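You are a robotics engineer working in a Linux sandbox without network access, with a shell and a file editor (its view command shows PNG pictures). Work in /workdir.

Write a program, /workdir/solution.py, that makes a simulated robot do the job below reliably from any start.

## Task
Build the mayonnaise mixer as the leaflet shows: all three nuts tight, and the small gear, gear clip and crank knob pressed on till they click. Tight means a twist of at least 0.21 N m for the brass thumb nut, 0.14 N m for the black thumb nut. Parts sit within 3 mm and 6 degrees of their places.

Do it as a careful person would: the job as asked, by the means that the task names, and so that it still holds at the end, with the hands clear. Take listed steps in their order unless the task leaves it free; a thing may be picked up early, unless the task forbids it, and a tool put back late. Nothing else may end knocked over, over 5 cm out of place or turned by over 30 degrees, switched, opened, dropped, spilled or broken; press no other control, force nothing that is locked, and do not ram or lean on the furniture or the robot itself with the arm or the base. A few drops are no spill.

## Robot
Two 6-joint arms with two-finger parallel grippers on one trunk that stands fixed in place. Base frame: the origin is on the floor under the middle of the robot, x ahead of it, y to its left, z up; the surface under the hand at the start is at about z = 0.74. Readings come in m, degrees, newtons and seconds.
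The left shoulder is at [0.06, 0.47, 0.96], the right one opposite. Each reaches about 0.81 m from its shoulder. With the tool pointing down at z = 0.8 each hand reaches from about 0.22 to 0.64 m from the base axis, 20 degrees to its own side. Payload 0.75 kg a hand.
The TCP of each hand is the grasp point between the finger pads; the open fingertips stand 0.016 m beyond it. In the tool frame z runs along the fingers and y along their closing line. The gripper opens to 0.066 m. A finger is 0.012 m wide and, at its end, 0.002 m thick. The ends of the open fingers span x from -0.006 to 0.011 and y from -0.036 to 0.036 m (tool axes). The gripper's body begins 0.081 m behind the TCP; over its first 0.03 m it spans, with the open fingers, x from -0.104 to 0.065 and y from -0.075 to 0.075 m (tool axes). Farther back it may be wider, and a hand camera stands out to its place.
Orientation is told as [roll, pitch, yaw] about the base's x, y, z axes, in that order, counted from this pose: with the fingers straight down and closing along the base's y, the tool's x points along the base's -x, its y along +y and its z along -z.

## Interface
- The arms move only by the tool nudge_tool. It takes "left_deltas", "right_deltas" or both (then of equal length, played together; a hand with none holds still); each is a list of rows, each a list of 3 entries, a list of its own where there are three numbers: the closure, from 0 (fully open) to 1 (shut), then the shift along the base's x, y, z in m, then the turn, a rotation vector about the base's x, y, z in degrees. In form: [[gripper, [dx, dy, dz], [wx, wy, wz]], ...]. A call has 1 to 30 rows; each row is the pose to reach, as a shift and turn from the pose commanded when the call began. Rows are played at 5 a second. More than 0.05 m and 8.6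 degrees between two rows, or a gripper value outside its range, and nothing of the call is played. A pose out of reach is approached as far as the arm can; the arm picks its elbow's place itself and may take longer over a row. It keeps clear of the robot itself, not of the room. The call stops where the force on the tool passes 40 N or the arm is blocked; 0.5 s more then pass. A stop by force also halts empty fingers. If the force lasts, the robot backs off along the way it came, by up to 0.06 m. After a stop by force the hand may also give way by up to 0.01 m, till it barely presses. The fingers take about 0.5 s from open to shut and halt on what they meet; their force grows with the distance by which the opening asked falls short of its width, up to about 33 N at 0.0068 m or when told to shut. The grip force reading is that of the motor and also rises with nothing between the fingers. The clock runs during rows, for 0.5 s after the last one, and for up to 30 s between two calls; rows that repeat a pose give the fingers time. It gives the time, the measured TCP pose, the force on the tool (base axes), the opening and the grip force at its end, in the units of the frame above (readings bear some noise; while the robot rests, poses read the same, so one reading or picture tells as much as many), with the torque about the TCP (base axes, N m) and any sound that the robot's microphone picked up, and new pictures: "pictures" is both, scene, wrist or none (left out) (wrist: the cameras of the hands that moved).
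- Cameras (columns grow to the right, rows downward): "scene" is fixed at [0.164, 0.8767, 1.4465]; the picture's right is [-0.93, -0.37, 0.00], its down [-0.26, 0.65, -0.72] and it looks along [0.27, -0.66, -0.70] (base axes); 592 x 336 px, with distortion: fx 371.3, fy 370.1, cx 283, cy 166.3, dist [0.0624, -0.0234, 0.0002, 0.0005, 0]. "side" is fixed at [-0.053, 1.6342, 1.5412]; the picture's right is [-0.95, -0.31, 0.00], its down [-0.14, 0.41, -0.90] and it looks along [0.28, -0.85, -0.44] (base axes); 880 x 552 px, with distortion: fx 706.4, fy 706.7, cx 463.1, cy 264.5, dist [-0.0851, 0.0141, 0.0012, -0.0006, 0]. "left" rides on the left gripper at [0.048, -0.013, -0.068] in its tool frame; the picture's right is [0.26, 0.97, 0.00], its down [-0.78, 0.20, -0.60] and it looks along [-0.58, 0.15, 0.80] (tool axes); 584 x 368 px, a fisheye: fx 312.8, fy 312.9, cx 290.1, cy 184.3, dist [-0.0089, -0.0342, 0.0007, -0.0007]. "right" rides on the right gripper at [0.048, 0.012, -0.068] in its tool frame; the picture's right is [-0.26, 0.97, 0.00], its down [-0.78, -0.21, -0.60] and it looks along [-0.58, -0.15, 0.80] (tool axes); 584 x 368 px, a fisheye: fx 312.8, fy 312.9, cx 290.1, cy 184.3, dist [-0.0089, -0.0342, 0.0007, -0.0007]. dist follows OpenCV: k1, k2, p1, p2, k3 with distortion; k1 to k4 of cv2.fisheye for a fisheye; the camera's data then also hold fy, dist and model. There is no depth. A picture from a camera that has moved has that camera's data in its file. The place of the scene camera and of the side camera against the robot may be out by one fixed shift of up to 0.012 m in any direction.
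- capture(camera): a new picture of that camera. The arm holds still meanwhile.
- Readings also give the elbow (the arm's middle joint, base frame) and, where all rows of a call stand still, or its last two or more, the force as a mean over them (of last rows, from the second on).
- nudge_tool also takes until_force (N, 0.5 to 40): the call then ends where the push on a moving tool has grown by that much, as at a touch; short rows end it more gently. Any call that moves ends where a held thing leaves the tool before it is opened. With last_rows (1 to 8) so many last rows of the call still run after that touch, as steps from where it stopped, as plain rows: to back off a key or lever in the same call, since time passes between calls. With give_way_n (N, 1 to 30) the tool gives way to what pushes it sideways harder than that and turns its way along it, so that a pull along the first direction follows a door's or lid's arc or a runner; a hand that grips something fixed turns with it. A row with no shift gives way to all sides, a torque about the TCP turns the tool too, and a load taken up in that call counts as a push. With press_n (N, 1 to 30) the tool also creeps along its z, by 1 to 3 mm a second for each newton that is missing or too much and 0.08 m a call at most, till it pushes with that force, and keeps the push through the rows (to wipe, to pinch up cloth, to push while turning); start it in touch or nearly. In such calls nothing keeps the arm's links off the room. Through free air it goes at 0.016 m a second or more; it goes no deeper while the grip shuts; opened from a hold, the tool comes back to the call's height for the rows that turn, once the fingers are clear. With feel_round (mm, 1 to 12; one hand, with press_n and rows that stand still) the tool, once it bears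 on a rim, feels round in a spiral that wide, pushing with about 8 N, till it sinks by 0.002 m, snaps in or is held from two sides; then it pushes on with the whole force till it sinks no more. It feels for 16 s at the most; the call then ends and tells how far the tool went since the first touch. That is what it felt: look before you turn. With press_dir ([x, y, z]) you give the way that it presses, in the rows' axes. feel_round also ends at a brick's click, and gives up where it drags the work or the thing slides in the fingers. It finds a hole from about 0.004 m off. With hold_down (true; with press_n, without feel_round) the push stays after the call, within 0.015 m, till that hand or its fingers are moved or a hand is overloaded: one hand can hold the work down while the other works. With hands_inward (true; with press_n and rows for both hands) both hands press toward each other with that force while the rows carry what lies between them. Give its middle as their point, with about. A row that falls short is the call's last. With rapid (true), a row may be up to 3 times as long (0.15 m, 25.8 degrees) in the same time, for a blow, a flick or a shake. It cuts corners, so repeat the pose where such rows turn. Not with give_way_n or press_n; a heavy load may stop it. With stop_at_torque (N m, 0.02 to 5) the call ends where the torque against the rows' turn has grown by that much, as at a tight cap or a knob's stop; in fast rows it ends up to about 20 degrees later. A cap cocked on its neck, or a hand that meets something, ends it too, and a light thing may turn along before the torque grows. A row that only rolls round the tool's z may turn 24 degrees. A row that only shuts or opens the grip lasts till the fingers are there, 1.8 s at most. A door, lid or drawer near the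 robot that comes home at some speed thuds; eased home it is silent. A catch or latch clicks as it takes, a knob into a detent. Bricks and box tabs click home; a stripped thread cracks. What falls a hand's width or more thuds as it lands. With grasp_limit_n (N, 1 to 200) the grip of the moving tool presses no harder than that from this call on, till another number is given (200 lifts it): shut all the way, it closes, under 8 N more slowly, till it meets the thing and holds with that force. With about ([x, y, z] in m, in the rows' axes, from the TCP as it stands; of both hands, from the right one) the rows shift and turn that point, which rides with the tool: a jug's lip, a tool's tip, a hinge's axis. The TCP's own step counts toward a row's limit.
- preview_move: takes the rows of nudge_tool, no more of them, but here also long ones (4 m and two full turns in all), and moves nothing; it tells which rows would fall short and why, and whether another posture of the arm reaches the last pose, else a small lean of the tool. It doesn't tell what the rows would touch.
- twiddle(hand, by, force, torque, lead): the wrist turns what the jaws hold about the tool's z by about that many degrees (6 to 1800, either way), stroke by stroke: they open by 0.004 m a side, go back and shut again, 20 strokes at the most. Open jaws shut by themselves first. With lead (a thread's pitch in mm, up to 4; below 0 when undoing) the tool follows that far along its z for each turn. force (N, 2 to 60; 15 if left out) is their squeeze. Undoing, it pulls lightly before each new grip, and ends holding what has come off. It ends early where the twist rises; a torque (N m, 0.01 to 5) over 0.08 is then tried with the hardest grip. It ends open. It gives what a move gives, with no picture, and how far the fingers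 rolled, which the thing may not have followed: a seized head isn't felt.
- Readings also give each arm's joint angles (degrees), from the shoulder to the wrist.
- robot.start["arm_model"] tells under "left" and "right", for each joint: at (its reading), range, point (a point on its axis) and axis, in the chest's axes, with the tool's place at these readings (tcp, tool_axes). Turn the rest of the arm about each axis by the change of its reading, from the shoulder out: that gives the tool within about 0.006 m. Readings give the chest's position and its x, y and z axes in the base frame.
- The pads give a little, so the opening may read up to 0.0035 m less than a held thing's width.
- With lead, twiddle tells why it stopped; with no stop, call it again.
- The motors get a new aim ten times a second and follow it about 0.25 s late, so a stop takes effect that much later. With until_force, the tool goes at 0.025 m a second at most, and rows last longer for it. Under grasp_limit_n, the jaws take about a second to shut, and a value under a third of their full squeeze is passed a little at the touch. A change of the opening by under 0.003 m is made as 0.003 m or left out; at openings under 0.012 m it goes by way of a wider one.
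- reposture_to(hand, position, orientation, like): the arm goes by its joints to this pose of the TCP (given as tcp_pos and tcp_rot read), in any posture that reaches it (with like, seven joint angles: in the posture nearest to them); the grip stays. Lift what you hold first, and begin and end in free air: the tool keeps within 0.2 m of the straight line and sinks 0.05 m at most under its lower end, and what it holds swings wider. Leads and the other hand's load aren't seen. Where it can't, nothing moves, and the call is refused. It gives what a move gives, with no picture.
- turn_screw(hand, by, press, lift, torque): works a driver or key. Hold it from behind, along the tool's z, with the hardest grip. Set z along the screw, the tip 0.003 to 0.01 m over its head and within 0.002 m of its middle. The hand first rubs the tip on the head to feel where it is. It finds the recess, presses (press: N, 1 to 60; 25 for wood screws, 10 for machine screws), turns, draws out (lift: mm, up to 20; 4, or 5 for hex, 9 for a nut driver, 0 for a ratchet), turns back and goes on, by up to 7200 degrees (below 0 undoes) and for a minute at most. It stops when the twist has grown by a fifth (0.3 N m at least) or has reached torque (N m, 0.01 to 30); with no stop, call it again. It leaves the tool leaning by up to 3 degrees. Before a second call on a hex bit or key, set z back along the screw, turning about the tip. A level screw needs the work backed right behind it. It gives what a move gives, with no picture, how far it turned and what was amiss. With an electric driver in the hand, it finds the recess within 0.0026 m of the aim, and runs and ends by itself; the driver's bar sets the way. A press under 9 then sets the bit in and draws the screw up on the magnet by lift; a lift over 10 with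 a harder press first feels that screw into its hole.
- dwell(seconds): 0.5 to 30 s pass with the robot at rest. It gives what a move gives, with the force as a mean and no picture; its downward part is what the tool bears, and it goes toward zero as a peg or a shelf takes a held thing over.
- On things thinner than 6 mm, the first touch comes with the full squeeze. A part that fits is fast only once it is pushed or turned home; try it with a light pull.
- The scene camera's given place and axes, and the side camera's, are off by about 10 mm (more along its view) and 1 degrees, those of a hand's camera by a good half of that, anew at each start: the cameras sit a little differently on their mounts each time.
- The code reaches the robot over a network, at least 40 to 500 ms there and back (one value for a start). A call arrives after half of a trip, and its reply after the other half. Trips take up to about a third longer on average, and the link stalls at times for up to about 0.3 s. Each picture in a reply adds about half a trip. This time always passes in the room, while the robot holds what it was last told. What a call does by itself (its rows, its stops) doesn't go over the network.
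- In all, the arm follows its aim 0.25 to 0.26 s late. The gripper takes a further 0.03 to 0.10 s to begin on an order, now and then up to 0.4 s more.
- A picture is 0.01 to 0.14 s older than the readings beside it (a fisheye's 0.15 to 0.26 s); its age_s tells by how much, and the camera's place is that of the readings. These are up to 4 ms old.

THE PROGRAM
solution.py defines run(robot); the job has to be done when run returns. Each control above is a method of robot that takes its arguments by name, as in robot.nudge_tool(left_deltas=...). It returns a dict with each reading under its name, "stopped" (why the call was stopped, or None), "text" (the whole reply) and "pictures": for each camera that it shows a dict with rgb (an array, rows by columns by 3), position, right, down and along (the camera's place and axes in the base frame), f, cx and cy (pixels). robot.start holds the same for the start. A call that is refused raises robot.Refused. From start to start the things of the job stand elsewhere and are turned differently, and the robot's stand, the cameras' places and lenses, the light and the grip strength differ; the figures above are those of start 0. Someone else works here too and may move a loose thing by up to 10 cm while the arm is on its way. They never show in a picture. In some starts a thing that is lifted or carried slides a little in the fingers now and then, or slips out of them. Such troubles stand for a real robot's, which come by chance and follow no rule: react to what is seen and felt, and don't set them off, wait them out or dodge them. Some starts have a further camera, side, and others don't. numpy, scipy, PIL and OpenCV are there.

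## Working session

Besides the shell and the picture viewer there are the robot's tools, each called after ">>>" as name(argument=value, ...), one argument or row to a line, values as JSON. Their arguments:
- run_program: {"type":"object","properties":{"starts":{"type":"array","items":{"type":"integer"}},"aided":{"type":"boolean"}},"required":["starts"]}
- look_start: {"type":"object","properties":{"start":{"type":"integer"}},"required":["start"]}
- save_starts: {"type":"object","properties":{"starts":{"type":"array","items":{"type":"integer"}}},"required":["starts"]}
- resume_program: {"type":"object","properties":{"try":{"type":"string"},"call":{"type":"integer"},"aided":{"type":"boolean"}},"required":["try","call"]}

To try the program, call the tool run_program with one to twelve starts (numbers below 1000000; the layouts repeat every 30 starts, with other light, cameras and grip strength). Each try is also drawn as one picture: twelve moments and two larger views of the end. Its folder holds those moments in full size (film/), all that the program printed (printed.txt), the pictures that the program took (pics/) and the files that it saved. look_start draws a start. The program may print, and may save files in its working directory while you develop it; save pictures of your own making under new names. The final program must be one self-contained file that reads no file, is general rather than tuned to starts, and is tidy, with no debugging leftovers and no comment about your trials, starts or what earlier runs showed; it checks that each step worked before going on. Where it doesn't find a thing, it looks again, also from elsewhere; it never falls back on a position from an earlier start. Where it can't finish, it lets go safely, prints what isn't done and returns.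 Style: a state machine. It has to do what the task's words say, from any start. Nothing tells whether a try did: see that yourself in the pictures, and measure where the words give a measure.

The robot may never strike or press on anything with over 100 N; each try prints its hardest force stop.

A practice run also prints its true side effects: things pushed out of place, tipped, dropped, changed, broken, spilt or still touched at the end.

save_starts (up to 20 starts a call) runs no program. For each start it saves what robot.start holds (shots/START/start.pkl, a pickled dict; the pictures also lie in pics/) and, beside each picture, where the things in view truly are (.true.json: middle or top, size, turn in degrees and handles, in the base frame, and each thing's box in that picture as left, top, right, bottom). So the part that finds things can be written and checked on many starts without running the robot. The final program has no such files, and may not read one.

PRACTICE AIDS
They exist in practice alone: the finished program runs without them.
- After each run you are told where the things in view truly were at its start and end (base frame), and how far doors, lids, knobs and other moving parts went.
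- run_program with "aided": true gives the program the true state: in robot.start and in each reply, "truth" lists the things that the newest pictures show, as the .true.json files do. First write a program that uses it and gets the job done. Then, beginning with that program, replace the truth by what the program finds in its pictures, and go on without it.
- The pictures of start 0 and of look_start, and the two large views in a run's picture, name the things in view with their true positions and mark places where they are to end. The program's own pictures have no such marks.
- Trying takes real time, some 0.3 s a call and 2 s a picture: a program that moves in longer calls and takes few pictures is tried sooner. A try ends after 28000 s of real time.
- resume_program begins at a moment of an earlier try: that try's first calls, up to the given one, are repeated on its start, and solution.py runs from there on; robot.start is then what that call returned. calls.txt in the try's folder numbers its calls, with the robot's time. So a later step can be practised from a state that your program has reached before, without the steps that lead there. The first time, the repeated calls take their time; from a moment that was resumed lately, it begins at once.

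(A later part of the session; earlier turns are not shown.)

```bash
cd /workdir && cat src/50_planning.py src/70_handling.py
```

```text
# ----------------------------------------------------------------------------
# Planning: clearance, ways through free air, and places to look from.
# ----------------------------------------------------------------------------
GAZE = unit([0, -0.24, 1])    # where a thing is best seen in a hand camera: just beyond the fingertips
STANDOFF = 42.0    # how far behind its grip the tool takes a last look
LIFT = 32.0    # how far a part is lifted off its ground


class Trouble(Exception):
    """A step can't be done the way it was tried."""


def distances(points, obstacles, far):
    """How far each point is from the (shape, pose) obstacles, up to a limit."""
    free = np.full(len(points), float(far))
    x, y, z = points.T.copy()
    for shape, T in obstacles if len(points) else ():
        skin = apply(T, shape.skin)
        low, high = skin.min(0) - far, skin.max(0) + far
        near = np.flatnonzero((z < high[2]) & (y > low[1]) & (y < high[1]) & (x > low[0]) & (x < high[0]))
        if len(near):
            free[near] = np.minimum(free[near], shape.distance(apply(inv(T), points[near])))
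    return free


def clearance(poses, points, obstacles, far=60.0):
    """For each pose of the points: how far they stay from the obstacles, beyond the room that they need."""
    free = distances(apply(poses, points[:, :3]).reshape(-1, 3), obstacles, far)
    return (free.reshape(len(poses), len(points)) - points[:, 3]).min(1)


def moving_points(hand):
    points = gripper_points(max(hand.opening, FULL_OPENING * (1 - hand.closure)))
    if hand.load:
        points = np.vstack([points, np.pad(apply(hand.load[1], hand.load[0].skin), ((0, 0), (0, 1)))])
    return points


def routes(hand, q):
    """Ways to a posture as lists of postures, the plainest first: in ever higher arches, and then with runs along
    the tool at the ends."""
    ends = np.array([hand.joints, q])
    for runs in ((0, 0), (0, 60), (60, 0), (60, 60), (110, 110)):
        begin, end = backed = np.where(np.array(runs)[:, None], hand.joints_for(hand.tool_at(ends) @ shift(z=-np.array(runs))), ends)
        if not any(runs) or np.abs(backed - ends).max() < 60 and hand.margin(backed).min() > min(hand.margin(ends).min() - 1, 0):
            for rise in (0, 6, 12, 20, 30, 42):
                arch = [a + 0.04 * (b - a) - (0, rise, 0, 0, 0, 0) for a, b in ((begin, end), (end, begin)) if rise]
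                yield [begin] * bool(runs[0]) + arch + [end] * bool(runs[1]) + [q]


def travel(hand, q, obstacles, room=20.0, **options):
    """Goes to a posture through free air."""
    points, best = moving_points(hand), (-np.inf,)
    for k, corners in enumerate(routes(hand, q)):
        fine = np.concatenate([np.linspace(a, b, 2 + int(np.abs(b - a).max() / 2.5)) for a, b in zip([hand.joints] + corners, corners)])
        poses = hand.tool_at(fine)
        free = clearance(poses, points, obstacles)
        need = np.minimum.reduce([np.full(len(fine), room)] + [
            free[end] - 2 + 0.25 * np.linalg.norm(poses[:, :3, 3] - poses[end, :3, 3], axis=1) for end in (0, -1)])
        best = max(best, (min((free - need).min(), 0) - 0.1 * k, free.min() - min(free[0], free[-1], 0), corners), key=lambda way: way[0])
        if best[0] > -0.1 * (k + 1):
            break
    note('route', k, best[0], best[1], free[0], free[-1]) if k > 5 else 0
    if best[1] < -6:
        raise Trouble(f'there is no free way for the {hand.name} arm')
    reply = hand.swing_through(best[2], **options)
    if reply['stopped'] or hand.fell_short:
        raise Trouble(f'the {hand.name} arm did not get through ({reply["stopped"] or "out of reach"})')
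    return reply


def lookouts(hand, point, distance, obstacles, room=15.0):
    """The postures from which the hand's camera sees the point: joints, and the direction from point to camera."""
    way, lean, roll = grid(np.arange(0, 360, 30), np.arange(5, 66, 10), np.arange(0, 360, 20))
    frames = pose(point) @ spin(2, way) @ spin(1, lean) @ shift(z=distance)
    tools = frames @ spin(2, roll) @ swing(GAZE, -Z) @ inv(hand.mount)
    q = hand.joints_for(tools)
    ok = hand.margin(q) > 3
    ok[ok] = clearance(tools[ok], moving_points(hand), obstacles) > room
    return q[ok], frames[ok, :3, 2]


def effort(hand, q, begin=None):
    """About the seconds that it takes to get to each posture."""
    return np.linalg.norm((q - (hand.joints if begin is None else begin)) * (1.3, 1.3, 1, 0.8, 0.8, 0.8), axis=-1) / 37


def look_from(hand, q, obstacles):
    travel(hand, q, obstacles, rest=2, pictures='wrist')
    return hand.view()


def access(hand, tools, opening, rise, obstacles, care=1.0):
    """For each tool pose, what it costs to come and go there: with open fingers along the tool, and from above.
    A stretched arm moves less exactly, which counts as much as the care."""
    stations = np.stack([tools @ shift(z=-back) for back in (0, 10, 24, STANDOFF)] + [shift(z=rise) @ tools], 1)
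    q = hand.joints_for(stations)
    spare = hand.margin(q).min(1)
    cost = np.where((spare > 0) & (np.ptp(q, axis=1).max(1) < 50), 3 / (2 + np.abs(spare)), np.inf)
    points, free = gripper_points(opening), np.full(len(tools), np.inf)
    for k in range(4):
        ok = np.isfinite(cost)
        free[ok] = np.minimum(free[ok], clearance(stations[ok, k], points, obstacles, 14.0) - 0.5 * k)
        cost[free < 0.3] = np.inf
    stretch = (np.maximum(70 - q[:, 0, 2], 0) / 26) ** 2
    return cost + 3 / (0.7 + np.clip(free, 0, 4)) + (q[:, 0, 3] / 150) ** 2 + (q[:, 0, 5] / 300) ** 2 + care * stretch


def grip_costs(hand, grips, poses, rise, obstacles, care=1.0):
    """The cost of access for each grip (rows) with the part at each pose (columns)."""
    tools = poses @ np.array([grip.pose for grip in grips])[:, None]
    openings = np.array([grip.opening for grip in grips])
    costs = np.zeros(tools.shape[:2])
    for opening in set(openings):
        rows = openings == opening
        costs[rows] = access(hand, tools[rows].reshape(-1, 4, 4), opening, rise, obstacles, care).reshape(-1, len(poses))
    return costs


@dataclass
class Hold:
    """A hand's grip on a part, and the pose of the part that suits it best out of several."""
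    cost: float
    hand: Hand
    grip: Grip
    pose: np.ndarray


def holds(hands, part, poses, rise, obstacles, care=1.0, extra=0.0):
    """A hold for each hand and grip."""
    return [Hold(grip.cost / 2 + row.min(), hand, grip, poses[row.argmin()]) for hand in hands
            for grip, row in zip(part.grips, grip_costs(hand, part.grips, poses, rise, obstacles, care) + extra)]


def choice_of(options):
    """The best holds, no two of them with the same hand and lean."""
    kept = {}
    for hold in sorted(options, key=lambda hold: hold.cost):
        if np.isfinite(hold.cost):
            kept.setdefault((hold.hand, hold.grip.lean), hold)
    return list(kept.values())[:14]


def resting_poses(part, tilt, things):
    """Poses at that tilt on free spots of the tray. Those of one row differ only by a turn about the part's axis."""
    spots = np.column_stack(grid(np.arange(-155, 120, 12), np.arange(-380, 381, 12), [8]))
    reach = np.linalg.norm(apply(spin(1, tilt), part.shape.skin - part.middle)[:, :2], axis=1).max()
    spots = spots[(distances(spots, things, reach + 20) > reach + 12) & (off_tray(spots) < -reach - 3)] * (1, 1, 0)
    lying = spin(1, tilt) @ pose(-part.middle)
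    lying = shift(z=-apply(lying, part.shape.skin)[:, 2].min()) @ lying
    ways, twins = (np.arange(0, 360, 30), (0, 180)) if tilt else ([0], np.arange(0, 360, 15))
    return (pose(spots[::1 + len(spots) // 36])[:, None] @ spin(2, ways) @ lying).reshape(-1, 1, 4, 4) @ spin(2, twins)


def plan_stopover(part, takes, gives, things, obstacles):
    """Where to put the part down so that it can be taken anew for one of the holds that give it to its place:
    the cost in all, the hold that takes it now, and its pose there."""
    def costs_at(poses, hold):
        costs = grip_costs(hold.hand, [hold.grip], poses.reshape(-1, 4, 4), LIFT, obstacles, 0.5)
        return hold.cost + hold.grip.cost / 2 + costs.reshape(poses.shape[:2])
    best, takes = (np.inf, None, None), choice_of(takes)
    for tilt in part.rests:
        poses = resting_poses(part, tilt, things)
        if len(poses) and takes and (tilt <= 90 or best[1] is None):
            onward = np.min([costs_at(poses, hold).min(1) for hold in choice_of(gives)] + [np.full(len(poses), 30)], 0)
            costs = np.array([costs_at(poses, hold) for hold in takes]) + onward[:, None]
            k, row, twin = np.unravel_index(costs.argmin(), costs.shape)
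            best = min(best, (costs.min(), takes[k], poses[row, twin]), key=lambda plan: plan[0])
    return best


# ----------------------------------------------------------------------------
# What a hand does with a part.
# ----------------------------------------------------------------------------
THIN = 6.0    # the fingers reach a little further for a thing thinner than this


def work_fingers(hand, width, **options):
    hand.set_opening(width)
    return hand.nudge([np.zeros(6)], **options)


def go_straight(hand, T, step=12.0, **options):
    reply = hand.straight_to(T, step, **options)
    if reply['stopped'] or hand.fell_short:
        raise Trouble(f'the {hand.name} hand did not get through ({reply["stopped"] or "out of reach"})')
    return reply


def squared(held, grip):
    """The pose of a part in the tool frame once the pads have centred it and set it square."""
    touch = apply(held, grip.touch)
    closing = held[:3, :3] @ grip.pose[:3, 1]
    return shift(y=-touch[1]) @ swing(closing, Y, touch) @ held


def holding(hand, grip):
    return hand.closure == 1 and -3.4 < hand.opening - grip.width < 1.8


def grasp(hand, part, grip, T, obstacles, hiders):
    """Takes a last look at a part that is about at that pose, and shuts the fingers on it. Gives its pose as seen."""
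    hand.set_opening(grip.opening)
    view = look_from(hand, hand.joints_for(T @ grip.pose @ shift(z=-STANDOFF)), obstacles)
    fit = refit([view], part, T, hiders, 1.5, 1.5)
    note('last look', fit.score, fit.count, twist(fit.pose @ pose(grip.touch), T @ pose(grip.touch)))
    if fit.score < 0.3:
        raise Trouble(f'the {part.name} is not before the fingers')
    tool = fit.pose @ grip.pose @ shift(z=2.0 * (grip.width < THIN))
    go_straight(hand, tool @ shift(z=-20))
    hand.settle(tool @ shift(z=-20), (0, 0, 10), 1.2, 2)
    go_straight(hand, tool, 6)
    hand.settle(tool, (0, 0, 10), 1.5, 2)
    if norm(apply(tool, (0, 0, 10)) - apply(hand.tool, (0, 0, 10))) > 5:
        raise Trouble(f'the fingers are held up at the {part.name}')
    work_fingers(hand, 0)
    note('gripped', hand.opening, grip.width, twist(np.eye(4), inv(hand.tool) @ tool), hand.squeeze)
    if not holding(hand, grip):
        raise Trouble(f'the fingers missed the {part.name}')
    return fit.pose


def drag(hand, point, step):
    """Slides what the fingers hold at that point over its ground, bit by bit and with no more force than it takes.
    Gives the shift that it has made."""
    begin, gone, force = hand.tool, np.zeros(3), 6.0
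    for _ in range(30):
        if (step - gone) @ unit(step) < 2 or force > 26 or hand.reply['stopped']:
            break
        way, before = unit(step - gone), gone
        hand.follow(hand.joints_for(pose(gone + way * [[2], [4]]) @ begin), push=hand.pushing(force * way, point), touching=True)
        gone = (apply(hand.tool, point) - apply(begin, point)) * (1, 1, 0)
        note('drag', force, gone, twist(hand.tool, begin)[2:], hand.opening, hand.reply[hand.name + '_contact_force'], [t['centre'] + [t['yaw'], t['tilt']] for t in LOG.truth.get('gear deck', [])])
        force += np.interp((gone - before) @ way, (1, 3, 5, 9), (2, 0, 0, -2))
    ease(hand)
    return (apply(hand.tool, point) - apply(begin, point)) * (1, 1, 0)


def measure_load(hand, part, grip):
    """Finds where the part is in the fingers; it may have slid or swung between the pads. Gives how far, at most,
    it is from where it was thought to be."""
    if not holding(hand, grip):
        raise Trouble(f'the {part.name} is not in the fingers')
    view, held = hand.view(), hand.load[1]
    view.pose, view.blockers = hand.mount, view.blockers[:1]
    down, touch = -hand.tool[2, :3] * (1, 0, 1), apply(held, grip.touch)

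    def fit(slide, swung):
        guess = pose(slide * down) @ turn(swung * Y, touch) @ held
        found = fit_shape([view], part.shape, guess, [1.5, 0.4, 1.5, 1.0, 4, 1.5], 10, pivot=grip.touch, axes=held[:3, :3].T)
        found.score -= np.dot(gap(found.pose @ pose(grip.touch), held @ pose(grip.touch)), (0.008, 0.006))
        return found
    best = max((fit(slide, swung) for slide in (0, 3.5, 7) for swung in (0, -7, 7, -15, 15)), key=lambda found: found.score)
    note('in hand', best.score, best.count, hand.opening, twist(best.pose @ pose(grip.touch), held @ pose(grip.touch)))
    if best.score > 0.27:
        hand.load = part.shape, best.pose
    return np.linalg.norm(apply(hand.load[1], part.shape.skin) - apply(held, part.shape.skin), axis=1).max()


def height_over(hand, goal):
    """How far the held part is above its goal."""
    return float((hand.tool @ hand.load[1])[2, 3] - goal[2, 3])


def tool_for(hand, goal, above=0.0):
    return shift(z=above) @ goal @ inv(hand.load[1])


def bear_down(hand, goal, force, circle=0.0, **options):
    """Pushes the held part straight down from the height where it is. It goes round its goal in a widening
    spiral meanwhile if a radius is given."""
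    tip = hand.load[1][:3, 3]
    miss = (goal[:3, 3] - apply(hand.tool, tip)) * (1, 1, 0)
    turns = np.linspace(0, 3, 22) if circle else np.zeros(1)
    spiral = circle * np.sqrt(turns / 3)[:, None] * spin(2, 360 * turns)[:, :3, 0]
    path = hand.joints + hand.wrist_step(tip, miss + np.vstack([[np.zeros(3)] * 2, spiral, [np.zeros(3)]]))
    hand.side[1] = 1
    ramp = np.minimum(np.arange(1, len(path) + 1) / 3, 1)[:, None]
    return hand.follow(path, push=ramp * hand.pushing(-force * Z, tip), touching=True, **options)


def slide_on(hand, goal, depth, entered):
    """Lowers the held part onto its peg or into its hole, which begins at that height over the goal. False if it
    doesn't get down to the height at which it has entered."""
    tip = hand.load[1][:3, 3]
    hand.steer(tool_for(hand, goal, depth + 3.5), tip)
    hand.settle(tool_for(hand, goal, depth + 3), tip)
    note('aimed', twist(hand.tool @ hand.load[1], goal))
    hand.steer(tool_for(hand, goal, max(depth - 4.5, -0.5)), tip, 2.0, touching=True)
    for circle in (0, 2, 3.5, 5):
        note('entering', circle, height_over(hand, goal) - depth, twist(hand.tool @ hand.load[1], goal)[:2])
        if height_over(hand, goal) < entered - 0.6 * (circle < 3) or hand.reply['stopped']:
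            break
        bear_down(hand, goal, 4.5, circle)
    return height_over(hand, goal) < entered and norm((apply(hand.tool, tip) - goal[:3, 3])[:2]) < 6


def push_home(hand, goal, within):
    """Takes a part that has entered its place down till it is that near its seat, if it can."""
    tip = hand.load[1][:3, 3]
    if height_over(hand, goal) > 3:
        along = shift(z=-height_over(hand, goal)) @ hand.tool
        hand.steer(blend(along, tool_for(hand, goal), 0.3), tip, 3.0, touching=True)
    for force, circle, near in ((3, 0, 0.8), (6, 1.5, within - 0.8), (9, 2.5, within)):
        note('seating', force, twist(hand.tool @ hand.load[1], goal))
        if height_over(hand, goal) < near:
            break
        bear_down(hand, goal, force, circle)


def press_down(hand, goal, forces, clicks):
    """Bears down harder and harder till more than so many clicks have been heard, or the fingers slide past the goal."""
    for force in forces:
        if hand.clicks > clicks or height_over(hand, goal) < -3 or hand.reply['stopped']:
            break
        bear_down(hand, goal, force, rest=3)
        note('press', force, twist(hand.tool @ hand.load[1], goal), brief(hand.reply))
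    ease(hand)
    return hand.clicks > clicks


def ease(hand):
    """Takes the push off."""
    hand.follow([hand.joints], touching=True)


def back_off(hand):
    """Leaves a place with open fingers along the tool, or with a load straight up, as far as the arm can."""
    hand.straight_to(shift(z=LIFT) @ hand.tool if hand.load else hand.tool @ shift(z=-STANDOFF), 9)


def pressing_tools(top):
    """Tool poses in which the lower corners of the fingertips touch a level top, and each one's corner in the tool frame."""
    way, lean = grid(np.arange(0, 360, 15), np.arange(-60, 61, 10))
    corners = np.column_stack([4 + 5.5 * np.sign(lean), 0 * way, 0 * way + FINGERTIP])
    return top @ spin(2, way) @ spin(1, 180 - lean) @ pose(-corners), corners


def best_stroke(hand, centre, G, opening, obstacles):
    """The best clockwise sweep about the z axis of a pose that the arm can make with the tool at G in it: its worth,
    where it begins, and how many degrees it has. A long one is good, and so is a bent elbow."""
    ways = -np.arange(0, 360, 5)
    tools = centre @ spin(2, ways) @ G
    q = hand.joints_for(tools)
    ok = (hand.margin(q) > 2) & (q[:, 4] > 22) & (np.abs(np.roll(q, -1, 0) - q).max(1) < 16)
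    ok[ok] = clearance(tools[ok], gripper_points(opening), obstacles, 14.0) > 1.5
    strokes = []
    for bend in (36, 44, 52, 60):
        fine = np.tile(ok & (q[:, 2] > bend), 2)
        lengths = [5 * max(np.argmin(fine[k:]) - 1, 0) for k in range(len(ways))]
        strokes.append((np.log(max(max(lengths) - 12, 0.1)) + bend / 22, ways[np.argmax(lengths)], max(lengths)))
    return max(strokes)


def sweep(hand, centre, G, begin, end, sink=0.0, pace=7.8, **options):
    """Turns the tool about the z axis of a pose, from one way to another, while it sinks."""
    shares = np.linspace(0, 1, 2 + int(abs(end - begin) / pace))[1:]
    return hand.follow(hand.joints_for(shift(z=-sink * shares) @ centre @ spin(2, begin + (end - begin) * shares) @ G), **options)
```

```bash
cd /workdir && cat src/30_shapes.py src/35_parts.py; cat dev/sub.py dev/m1.py dev/harness.py
```

```text
# ----------------------------------------------------------------------------
# The shapes of the gripper, the mixer's base and what stands round it.
# ----------------------------------------------------------------------------
FINGERTIP, FULL_OPENING = 16.0, 66.0
POSTS = ((-15, 85), (-15, -85), (93.8, 0))
TABLE_TOP, BLOCK_TOP, BASE_TOP, POST_TOP, DECK_TOP, STUD_TOP = -12.0, 12.0, 18.0, 108.0, 118.0, 129.1


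def finger_shape(opening):
    """Both fingers in the tool frame, as they look."""
    s = Shape()
    for side in (1, -1):
        def at(x, y, z):
            return np.array([x, side * (y + opening / 2), z])
        near, far, near_out, far_out = at(8.9, -0.2, 14.4), at(-1, -0.2, 14.4), at(8.9, 1.4, 14.4), at(-1, 1.4, 14.4)
        knee, knee_out, back = at(16.4, 3.9, -24), at(16.4, 18.9, -24), at(-20.3, 5.1, -40)
        s.line(near, far, weight=2).line(near_out, knee_out).line(far, back).line(near, knee, weight=0.5)
        s.hull([near, far, near_out, far_out, knee, knee_out, back, at(-31, 8, -70), at(-31, 32, -70),
                at(19, 8, -70), at(19, 32, -70)])
        s.hull([at(x, y, z) for x, z in ((16, -24), (23, -31), (26.5, -40), (25, -52), (10, -60), (5, -30))
                for y in (4.5, 25)])
    return s


def gripper_points(opening):
    """Points on the outside of the gripper in the tool frame, each with the room that it needs round it."""
    points = []
    for z in (16, 12, 7, 1, -7, -15, -24, -33, -43, -55, -68):
        x0, x1, y0, y1, room = (np.interp(-z, (-16, 0, 24, 40, 70), ends) for ends in (
            (-6, -7, -15, -21, -31), (9, 12, 16.5, 26.5, 26.5), (0, 0, 4, 5, 8), (2, 8, 19, 27, 40), (0, 0, 1, 2, 4)))
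        points += [(x, side * (y + opening / 2), z, room) for x in (x0, (x0 + x1) / 2, x1) for y in (y0, y1) for side in (1, -1)]
    for xs, ys, zs in (((-28, 0, 28), np.linspace(-75, 75, 7), (-83, -112)), ((-104, -80, -55), (-24, 0, 24), (-83, -130)),
                       ((34, 49, 64), (-33, -11, 11, 33), (-62, -98)), ((-35, 35), (-35, 35), (-145, -180, -215))):
        points += zip(*grid(xs, ys, zs, [8]))
    return np.array(points)


def base_shape():
    s = Shape(4.0).outline([(-74, -104.2), (114.2, -104.2), (114.2, 104.2), (-74, 104.2)], 16.6)
    s.box(-74, 114.2, -104.2, 104.2, 0, 16.6).tube(60.3, 16, 22.5, bore=56.9)
    s.spacing = 2.5
    s.circle(56.9, 22.5, weight=0.5).circle(60.3, 22.5, weight=0.5).circle(56.9, 17, weight=0.5).circle(60.3, 17, weight=0.5)
    s.spacing = 1.5
    for at in POSTS:
        s.rod(8.7, BASE_TOP, POST_TOP, at, weight=0.5).circle(8.7, POST_TOP, at)
    for at in POSTS[:2]:
        s.rod(3.75, POST_TOP, STUD_TOP - 1, at).circle(3.05, STUD_TOP, at, weight=0.5)
    return s


def tray_shape():
    s = Shape(8.0).box(-169.3, 129.3, -399.3, 399.3, TABLE_TOP, -0.7)
    for z in (-0.7, TABLE_TOP):
        s.outline([(-169.3, -399.3), (129.3, -399.3), (129.3, 399.3), (-169.3, 399.3)], z)
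    return s


def stand_shapes():
    """The holders on the tray."""
    stands = [(x, y, r, h) for x, r, h in ((-54.7, 10.8, 11.7), (-121.7, 8.1, 23.7)) for y in (275, 340)]
    stands += [(-79.8, 180, 9.9, 21.7), (-125, 65, 3.9, 15)]
    blocks = ((-40, 18, -200, -190), (-40, 18, -310, -300), (99, 109, -275, -225))
    return [Shape().tube(r, 0, h, (x, y)) for x, y, r, h in stands] + [Shape().box(*sides, 0, BLOCK_TOP) for sides in blocks]


def upright(*shapes):
    """The shapes as (shape, pose) pairs."""
    return [(shape, np.eye(4)) for shape in shapes]


BASE, TRAY, STANDS = base_shape(), tray_shape(), stand_shapes()
FIXTURE = tray_shape().add(BASE)
SURFACES = Shape().box(-900, 600, -1200, 1200, -200, TABLE_TOP), Shape().box(-170, 130, -400, 400, -200, 0)
ROBOT_PLATE = Shape().box(-300, 172, -610, 610, 600, 845)    # in the robot's frame
# The room that the hands keep out of till they have seen what is in it.
ROOM_FOR_PARTS = Shape().box(-230, 200, -700, 750, 0, 110)
ROOM_FOR_LEAFLET = Shape().hull([(x, y, z) for x, z in ((190, -12), (270, 270), (400, 270), (400, -12)) for y in (-330, 330)])


# ----------------------------------------------------------------------------
# The parts: how they look, where the fingers may take them, and where they go.
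# ----------------------------------------------------------------------------
@dataclass
class Grip:
    pose: np.ndarray    # of the tool, in the part's frame
    touch: np.ndarray    # the point between the pads, in the part's frame
    lean: float
    width: float
    opening: float
    cost: float


def grips(touch, width, ways=(0,), most_lean=60, cost=0.0, depths=(10, 6, 3), slacks=(14, 7), floor=-99.0):
    """The ways to take a part at one spot: closing across each of these ways, leaning, more or less deep, but
    with no corner of the fingertips under the floor."""
    found = []
    for lean in (lean for a in (0, 10, *range(20, 149, 8)) if a <= most_lean for lean in {a, -a}):
        sin, cos = abs(np.sin(np.radians(lean))), max(np.cos(np.radians(lean)), 0.01)
        deepest = (touch[2] - floor - 7.5 * sin) / cos
        for depth in sorted({min(depth, deepest) for depth in depths if deepest > 1}):
            found += [Grip(pose(touch) @ spin(2, way) @ spin(1, 180 + lean) @ shift(x=-1.5, z=depth - FINGERTIP), np.array(touch, float),
                           lean, width, min(width + slack, FULL_OPENING), cost + (lean / 55) ** 2 + 3 / (depth + 1) + 4 / slack)
                      for way in ways for slack in slacks]
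    return found


class Part:
    """A kind of part. Its frame has z along its axis, from its lower end. Its tint is the logarithm of red and of
    blue over green, and its period is the turn that leaves it the same. It is looked for at its tilts, after a fall
    at its tumbles too, and it may be put down at its rests."""

    def __init__(self, name, shape, grips, tint=None, period=0.0, tilts=(0,), tumbles=(), rests=(0,)):
        self.name, self.shape, self.grips, self.tint, self.period = name, shape, grips, tint, period
        self.tilts, self.tumbles, self.rests = tilts, tumbles, rests
        low, high = shape.skin.min(0), shape.skin.max(0)
        self.size = norm(high - low)
        points = np.column_stack(grid(*np.linspace(low, high, 24).T))
        core = points[shape.distance(points, opaque=True) < -1.2]
        self.middle, self.core = core.mean(0), core[::1 + len(core) // 150]
        self.spins = spin(2, np.arange(0, 360, period or 15))


def base():
    by_post = [grip for at in POSTS[:2] for z in (40, 60, 80)
               for grip in grips((*at, z), 17.4, range(0, 360, 20), 92, z / 30, (9,), (20,)) if abs(grip.lean) > 40]
    return Part('base', BASE, by_post, period=360)


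def jar():
    s = Shape(3).circle(55.2, 74.5).circle(51.2, 74.5).circle(51.2, 3.2).circle(55.2, 0, weight=0.5).line((0, 0, 0), (0, 0, 74), 55.2)
    s.tube(55.2, 0, 75, bore=51.2, opaque=False).tube(55.2, 0, 3.2, opaque=False)
    s.spacing = 1
    s.rod(9.05, 3.2, 25.3).circle(9.05, 25.3).circle(6.1, 25.3).circle(9.05, 3.2, weight=0.5)
    return Part('jar', s, grips((53.2, 0, 62), 4, (90, 270), 52, depths=(12,), slacks=(20,)))


def beater():
    s = Shape(1).rod(3.75, 76.9, 109.5).circle(2.75, 111).rod(3.75, 0, 57.6, weight=0.4).tube(2.75, 109, 111)
    s.rod(6.8, 57.6, 76.9).circle(6.8, 76.9).circle(6.8, 57.6, weight=0.5).tube(33.5, 5, 49, opaque=False)
    s.spacing = 2.5
    for T in spin(2, np.arange(6) * 60):
        for a, b in (((6, 0, 59.9), (33.2, 0, 49.7)), ((35.2, 0, 44.7), (35.2, 0, 8.4)), ((32.2, 0, 5.4), (22, 0, 5.4))):
            s.line(*apply(T, [a, b]), 0.9, weight=0.5)
    return Part('beater', s, grips((0, 0, 70), 13.6, (0, 15, 30, 45), 92, depths=(7,), slacks=(16,)), period=60, tumbles=(9, 90, 102, 114))


def collar():
    s = Shape(2.5).circle(58.2, 13.4).circle(44.1, 13.4).circle(58.2, 6.9).circle(44.1, 0, weight=0.6).circle(49, 0, weight=0.5)
    s.tube(58.2, 6.9, 13.4, bore=44.1).tube(49, 0, 8, bore=44.1)
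    return Part('collar', s, grips((51.1, 0, 10), 14.1, (90, 270), 52, depths=(8, 4)), (0.48, -0.53), tilts=(0, 11))


def deck():
    corners = [(-45.1, -100.2), (12.1, -100.2), (12.1, -22.1), (114.2, -22.1), (114.2, 22.1), (12.1, 22.1), (12.1, 100.2), (-45.1, 100.2)]
    s = Shape(2.5).outline(corners, 9.8).outline(corners, 0, weight=0.4).box(-45.1, 12.1, -100.2, 100.2, 0, 9.8).box(7, 114.2, -22.1, 22.1, 0, 9.8)
    s.spacing = 1.2
    for side in (1, -1):
        s.circle(8, 9.8, (-15, side * 85)).circle(15, 9.8, (-28, side * 24)).circle(8.65, 9.8, (-28, side * 24))
    s.circle(8, 9.8)
    for x, top in ((33.1, 28), (93.8, 42)):
        s.rod(3.85, 9.8, top - 1, (x, 0)).circle(3.15, top, (x, 0), weight=0.5)
    across_bar = [grip for y in (38, -38) for grip in grips((-16.5, y, 5), 57.2, (90, 270), 52, 0.5, (9,), (14,))]
    return Part('deck', s, grips((26, 0, 5), 44.2, (0, 180), 52, depths=(9,)) + across_bar, (0.04, -0.11), period=360)


def nut(name, r, tint, tilts):
    s = Shape(1).circle(r, 15).circle(r, 5.5).rod(r, 5.5, 15).circle(4.35, 15, weight=3)
    s.rod(8.5, 0, 5.5, weight=0.5).circle(8.5, 0, weight=0.5).circle(4.35, 0, weight=1.5)
    return Part(name, s, grips((0, 0, 10.5), 2 * r, most_lean=140, depths=(7, 3.5), floor=2), tint,
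                tilts=tilts, tumbles=(23, 40, 90, 180), rests=(0, 90))


def small_gear():
    s = Shape(1).teeth(10, 9.6, 15, 10, 2.2, 0.6).rod(8.4, 10, 20.2).circle(8.4, 20.2)
    by_hub = grips((0, 0, 17.5), 16.8, (0, 18), 44, depths=(6,), slacks=(16, 8), floor=11.3)
    by_teeth = grips((0, 0, 7.5), 28.8, (0,), 36, 0.5, depths=(6,), floor=1.3)
    from_aside = [grip for grip in grips((0, 0, 5), 28.8, most_lean=148, cost=3.0, depths=(7,)) if abs(grip.lean) > 40]
    return Part('small gear', s, by_hub + by_teeth + from_aside, GREY, 36, (0, 20, 39), (90, 123, 180), (0, 90))


def middle_gear():
    s = Shape(1.3).teeth(16, 17, 22.3, 9.7, 2.1, 0.56).circle(4.35, 9.7, weight=2)
    return Part('middle gear', s, grips((0, 0, 7.5), 44, (0, 11.25), depths=(6,), floor=1.3), (-0.45, 0.48), 22.5, (0, 10, 21, 33))


def clip():
    s = Shape(0.8).rod(8.5, 0, 11.8).circle(8.5, 0).circle(8.5, 11.8).circle(6.5, 13.9).tube(6.5, 11, 13.9).circle(4, 0, weight=0.5)
    return Part('clip', s, grips((0, 0, 8.5), 17, depths=(7,), floor=1.5) + grips((0, 0, 7), 17, most_lean=140, cost=1.0, depths=(5,)),
                GREY, tumbles=(90, 180), rests=(0, 90))


def large_gear():
    s = Shape(2).teeth(32, 37.5, 42.4, 10, 2.1, 0.6)
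    s.spacing = 1
    s.rod(11.8, 10, 22).circle(11.8, 22).circle(11.8, 10, weight=0.5).circle(4.4, 22).add(PIN)
    return Part('large gear', s, grips((0, 0, 19), 23.6, range(0, 360, 15), depths=(7,), slacks=(12,), floor=11.3), (1.2, -0.13), 360, (0, 12))


def knob():
    s = Shape(1).rod(8.5, 0, 30).line((0, 0, 30), (0, 0, 36), 8.5, end_radius=11.5).rod(11.5, 36, 49.5).tube(8.5, 29, 37)
    s.circle(8.5, 0).circle(5.5, 0).circle(11.5, 36, weight=0.5).circle(9.8, 49.5, radius=1.7).tube(9.8, 49, 50).tube(9.8, 49, 51.2, opaque=False)
    return Part('knob', s, grips((0, 0, 42), 23, most_lean=140) + grips((0, 0, 21), 17, most_lean=132, cost=0.3, depths=(6, 3)),
                (0.25, -0.39), tilts=(0, 85), tumbles=(70, 100, 180), rests=(0, 85))


def dripper(name, tint):
    s = Shape(1.3).rod(14.9, 11.1, 53.6).circle(14.9, 53.6).circle(11.5, 53.6).circle(14.9, 11.1).rod(4.9, 0, 11.1).circle(4.9, 0)
    return Part(name, s, grips((0, 0, 42), 29.8, most_lean=140, depths=(11, 7, 3.5)) + grips((0, 0, 26), 29.8, most_lean=124, cost=0.3, depths=(9,)),
                tint, tilts=(0, 90), tumbles=(70, 110, 180), rests=(0, 90))


def needle():
    s = Shape(1).rod(2.2, 1, 46.5, weight=0.35).rod(7.8, 46.5, 58.1).circle(7.8, 46.5).circle(7.8, 58.1, weight=0.7)
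    s.circle(5.9, 60.1, weight=0.7).tube(5.9, 57, 60.1).circle(1.5, 0, weight=3).circle(2.2, 0.8, weight=3).tube(1.5, 0, 1)
    by_shaft = [grip for z in (15, 26, 37) for grip in grips((0, 0, z), 4.4, most_lean=140, cost=5.0, depths=(0.09 * z + 1,), slacks=(10,))]
    by_head = grips((0, 0, 53), 15.6, most_lean=140, depths=(6, 4, 2))
    for grip in by_head:
        grip.cost += 1.5 * (grip.lean < -55)    # the camera wouldn't see the tip
    return Part('needle', s, by_head + by_shaft, GREY, tilts=(0, 70, 83, 96, 109, 180), rests=(83, 120))


def leaflet():
    """The leaflet on its easel, with the lines that are printed on it."""
    def at(y, up):
        return up * 0.5, y, up * 0.866
    s = Shape(5).hull([at(y, up) for y in (211, -211) for up in (0, 305)] + [(170, 211, 0), (170, -211, 0)])
    for y, low, high, weight in ((211, 3, 305, 0.5), (-211, 3, 305, 0.5), (120, 12, 276, 0.5), (39, 12, 276, 0.5), (-108, 17, 78, 4), (-177, 17, 78, 4)):
        s.line(at(y, low), at(y, high), weight=weight)
    for up, left, right, weight in ((3, 211, -211, 1), (100, 201, -201, 0.5), (17, -108, -177, 4), (78, -108, -177, 4)):
        s.line(at(left, up), at(right, up), weight=weight)
    board = Part('leaflet', s, [], period=360)
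    board.middle, board.size = np.array(at(-142, 48)), 180
    return board


CRANK_PIN, GREY = (29.1, 0), (0.01, 0.0)
PIN = Shape(0.7).rod(3.95, 10, 21.3, CRANK_PIN).circle(3.95, 21.3, CRANK_PIN).circle(3.95, 10, CRANK_PIN).circle(2.9, 22.5, CRANK_PIN)
PARTS = {part.name: part for part in (
    base(), jar(), beater(), collar(), deck(), nut('brass nut', 14.7, (0.28, -1.08), (0, 23, 40, 57, 73, 90)),
    small_gear(), middle_gear(), clip(), large_gear(), nut('black nut', 13.3, GREY, (0,)), knob(),
    dripper('oil dripper', (0.25, -1.5)), dripper('lemon dripper', (-0.55, -0.91)), needle())}
LEAFLET = leaflet()


def sub(f,a,b,cnt=1):
    f='/workdir/src/'+[n for n in __import__('os').listdir('/workdir/src') if n.startswith(f)][0] if len(f)==2 else f
    s=open(f).read(); assert a in s,(f,a); open(f,'w').write(s.replace(a,b,cnt))
MOST_SETBACKS=6
_give_up=Assembly.give_up
def give_up(s):
    note('SKIPPED',s.step.part.name); _give_up(s); s.step.done=True; SKIPPED.append(s.step.part.name)
    if s.step.pose is None: s.step.pose=s.step.place
    return s.choose_part if LOG.t<3300 else s.finish
Assembly.give_up=give_up; SKIPPED=[]
def main(robot):
    job,state=begin(robot)
    for _ in range(5):
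        try: job.run(state); break
        except Exception: note('CRASH',_tb.format_exc()); print(_tb.format_exc()[-300:]); state=job.give_up
    left=[t.part.name for t in job.scene.things if not t.done]+SKIPPED
    print('Not done:',left) if left else print('built'); note('END',left)


# ---- DEV HARNESS ----
import pickle as _pk, time as _tm, traceback as _tb, sys as _sys, types as _ty, os as _os
class Logged:
    def __init__(s,robot,n=0):
        s._r=robot; s.start=robot.start; s.Refused=robot.Refused; s.n=n; s.calls=[]; s.views=[]; s.t=robot.start.get('t',0); s.truth={}; s.seen(robot.start)
    def seen(s,rep):
        for name in {t['name'] for t in rep.get('truth',[])}: s.truth[name]=[t for t in rep['truth'] if t['name']==name]
    def __getattr__(s,name):
        def f(**kw):
            rep=getattr(s._r,name)(**kw); s.n+=1; s.t=rep.get('t',s.t); s.seen(rep)
            s.calls.append(dict(n=s.n,name=name,kw=kw,rep={k:v for k,v in rep.items() if k!='pictures'}))
            for c,p in rep.get('pictures',{}).items(): p['n']=s.n; p['cam']=c; _os.makedirs('my',exist_ok=True); cv2.imwrite(f'my/{s.n:03d}_{c}.png',p['rgb'][:,:,::-1],[cv2.IMWRITE_PNG_COMPRESSION,1])
            return rep
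        return f
LOG=None; _logf=None
def note(*a):
    global _logf
    if _logf is None: _logf=open('log.txt','a')
    np.set_printoptions(precision=2,suppress=True,linewidth=200)
    print(f'[{LOG.n} {LOG.t:.0f}s cpu{_tm.process_time():.0f}]' if LOG else '',*[round(float(x),2) if isinstance(x,(float,np.floating)) else x for x in a],file=_logf,flush=True)
def brief(r): return {k:(v[:70] if isinstance(v,str) else v) for k,v in r.items() if k not in('text','truth','pictures','t') and v is not None and not k.startswith(('left_','right_','chest','stopped in')) and 'joints allow' not in k}
_view0=Hand.view
def _view(self):
    v=_view0(self); picture=self.reply['pictures'][self.name]; v.n=picture.get('n')
    LOG.views.append(dict(n=v.n,cam=self.name,pose=v.pose,mount=self.mount,opening=self.opening,reading=self.reading,cast=self.cast,tag=getattr(LOG,'__dict__').get('tag'),load=self.load and ([n for n,p in PARTS.items() if p.shape is self.load[0]][0],self.load[1]),lens={k:x for k,x in picture.items() if k!='rgb'}))
    return v
Hand.view=_view
TRUE={'jar':'mixer jar','collar':'splash collar','deck':'gear deck','brass nut':'brass thumb nut','black nut':'black thumb nut','clip':'gear clip','knob':'crank knob','needle':'drip needle'}
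def truth_of(job,thing,at=None):
    ts=LOG.truth.get(TRUE.get(thing.part.name,thing.part.name),[])
    if not ts: return ''
    O=np.mean([h.shoulder-h.errors[:3] for h in job.scene.hands],0); O=np.array([round((O[0]-15)/50)*50+15,round((O[1]+2)/50)*50-2,752.])
    at=thing.middle if at is None else at
    t=min(ts,key=lambda t:norm(np.array(t['centre'])*1000-O-at))
    return f"TRUE {(np.array(t['centre'])*1000-O).round().astype(int)} z {(np.array(t['foot_top_z'])*1000-752).round().astype(int)} tilt {t['tilt']}"
class _P(_pk.Pickler):
    def persistent_id(s,o):
        if isinstance(o,Logged): return ('robot',)
        if isinstance(o,type) and globals().get(o.__name__) is o and o.__module__==Hand.__module__: return ('g',o.__name__)
        if 'Part' in globals() and isinstance(o,Part): return ('part',o.name)
        if isinstance(o,Shape):
            for n,p in PARTS.items():
                if p.shape is o: return ('shape',n)
            for n in ('BASE','ROOM_FOR_PARTS','ROOM_FOR_LEAFLET'):
                if o is globals()[n]: return ('g',n)
            if o is LEAFLET.shape: return ('leaflet',)
        if isinstance(o,dict) and 'pictures' in o: return ('reply',_pk.dumps({k:v for k,v in o.items() if k!='pictures'}))
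        if isinstance(o,View): return ('none',)
class _U(_pk.Unpickler):
    def persistent_load(s,p):
        return LOG if p[0]=='robot' else LEAFLET.shape if p[0]=='leaflet' else globals()[p[1]] if p[0]=='g' else PARTS[p[1]] if p[0]=='part' else PARTS[p[1]].shape if p[0]=='shape' else _pk.loads(p[1]) if p[0]=='reply' else None
def checkpoint(state,label=''):
    _os.makedirs('ck',exist_ok=True); LOG.tag=(label,state[0].scene.things.index(state[0].step))
    with open(f'ck/{LOG.n}.pkl','wb') as f: _P(f).dump(state)
    if LOG.n-getattr(checkpoint,'n',0)>60: flush(); checkpoint.n=LOG.n
def restore(path):
    with open(path,'rb') as f: return _U(f).load()
def flush():
    with open('log.pkl','wb') as f: _pk.dump(dict(calls=LOG.calls,views=LOG.views),f)
def begin(robot):
    if 'RESUME' in globals():
        job,state=restore(f'{RESUME[0]}/ck/{RESUME[1]}.pkl'); job.step.setbacks=min(job.step.setbacks,3)
        for a,b in zip(job.scene.things,kit()): a.seat,a.depth,a.joint,a.rise=b.seat,b.depth,b.joint,b.rise
        return job,getattr(job,'choose_part' if state=='finish' else state)
    job=Assembly(robot); return job,job.get_ready
def run(robot):
    global LOG,RESUME
    if 'RESUMES' in globals() and robot.start['t']>0:
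        RESUME=min(RESUMES,key=lambda r:norm(np.subtract(r[2],list(robot.start['left_tcp_pos'])+list(robot.start['right_tcp_pos']))))
    LOG=Logged(robot,globals().get('RESUME',(0,0))[1])
    try: main(LOG)
    except Exception: note(_tb.format_exc()); print(_tb.format_exc()[-700:])
    flush()
def yaw_of(thing):
    return [t['yaw'] for t in LOG.truth.get(TRUE.get(thing.part.name,thing.part.name),[])]
```

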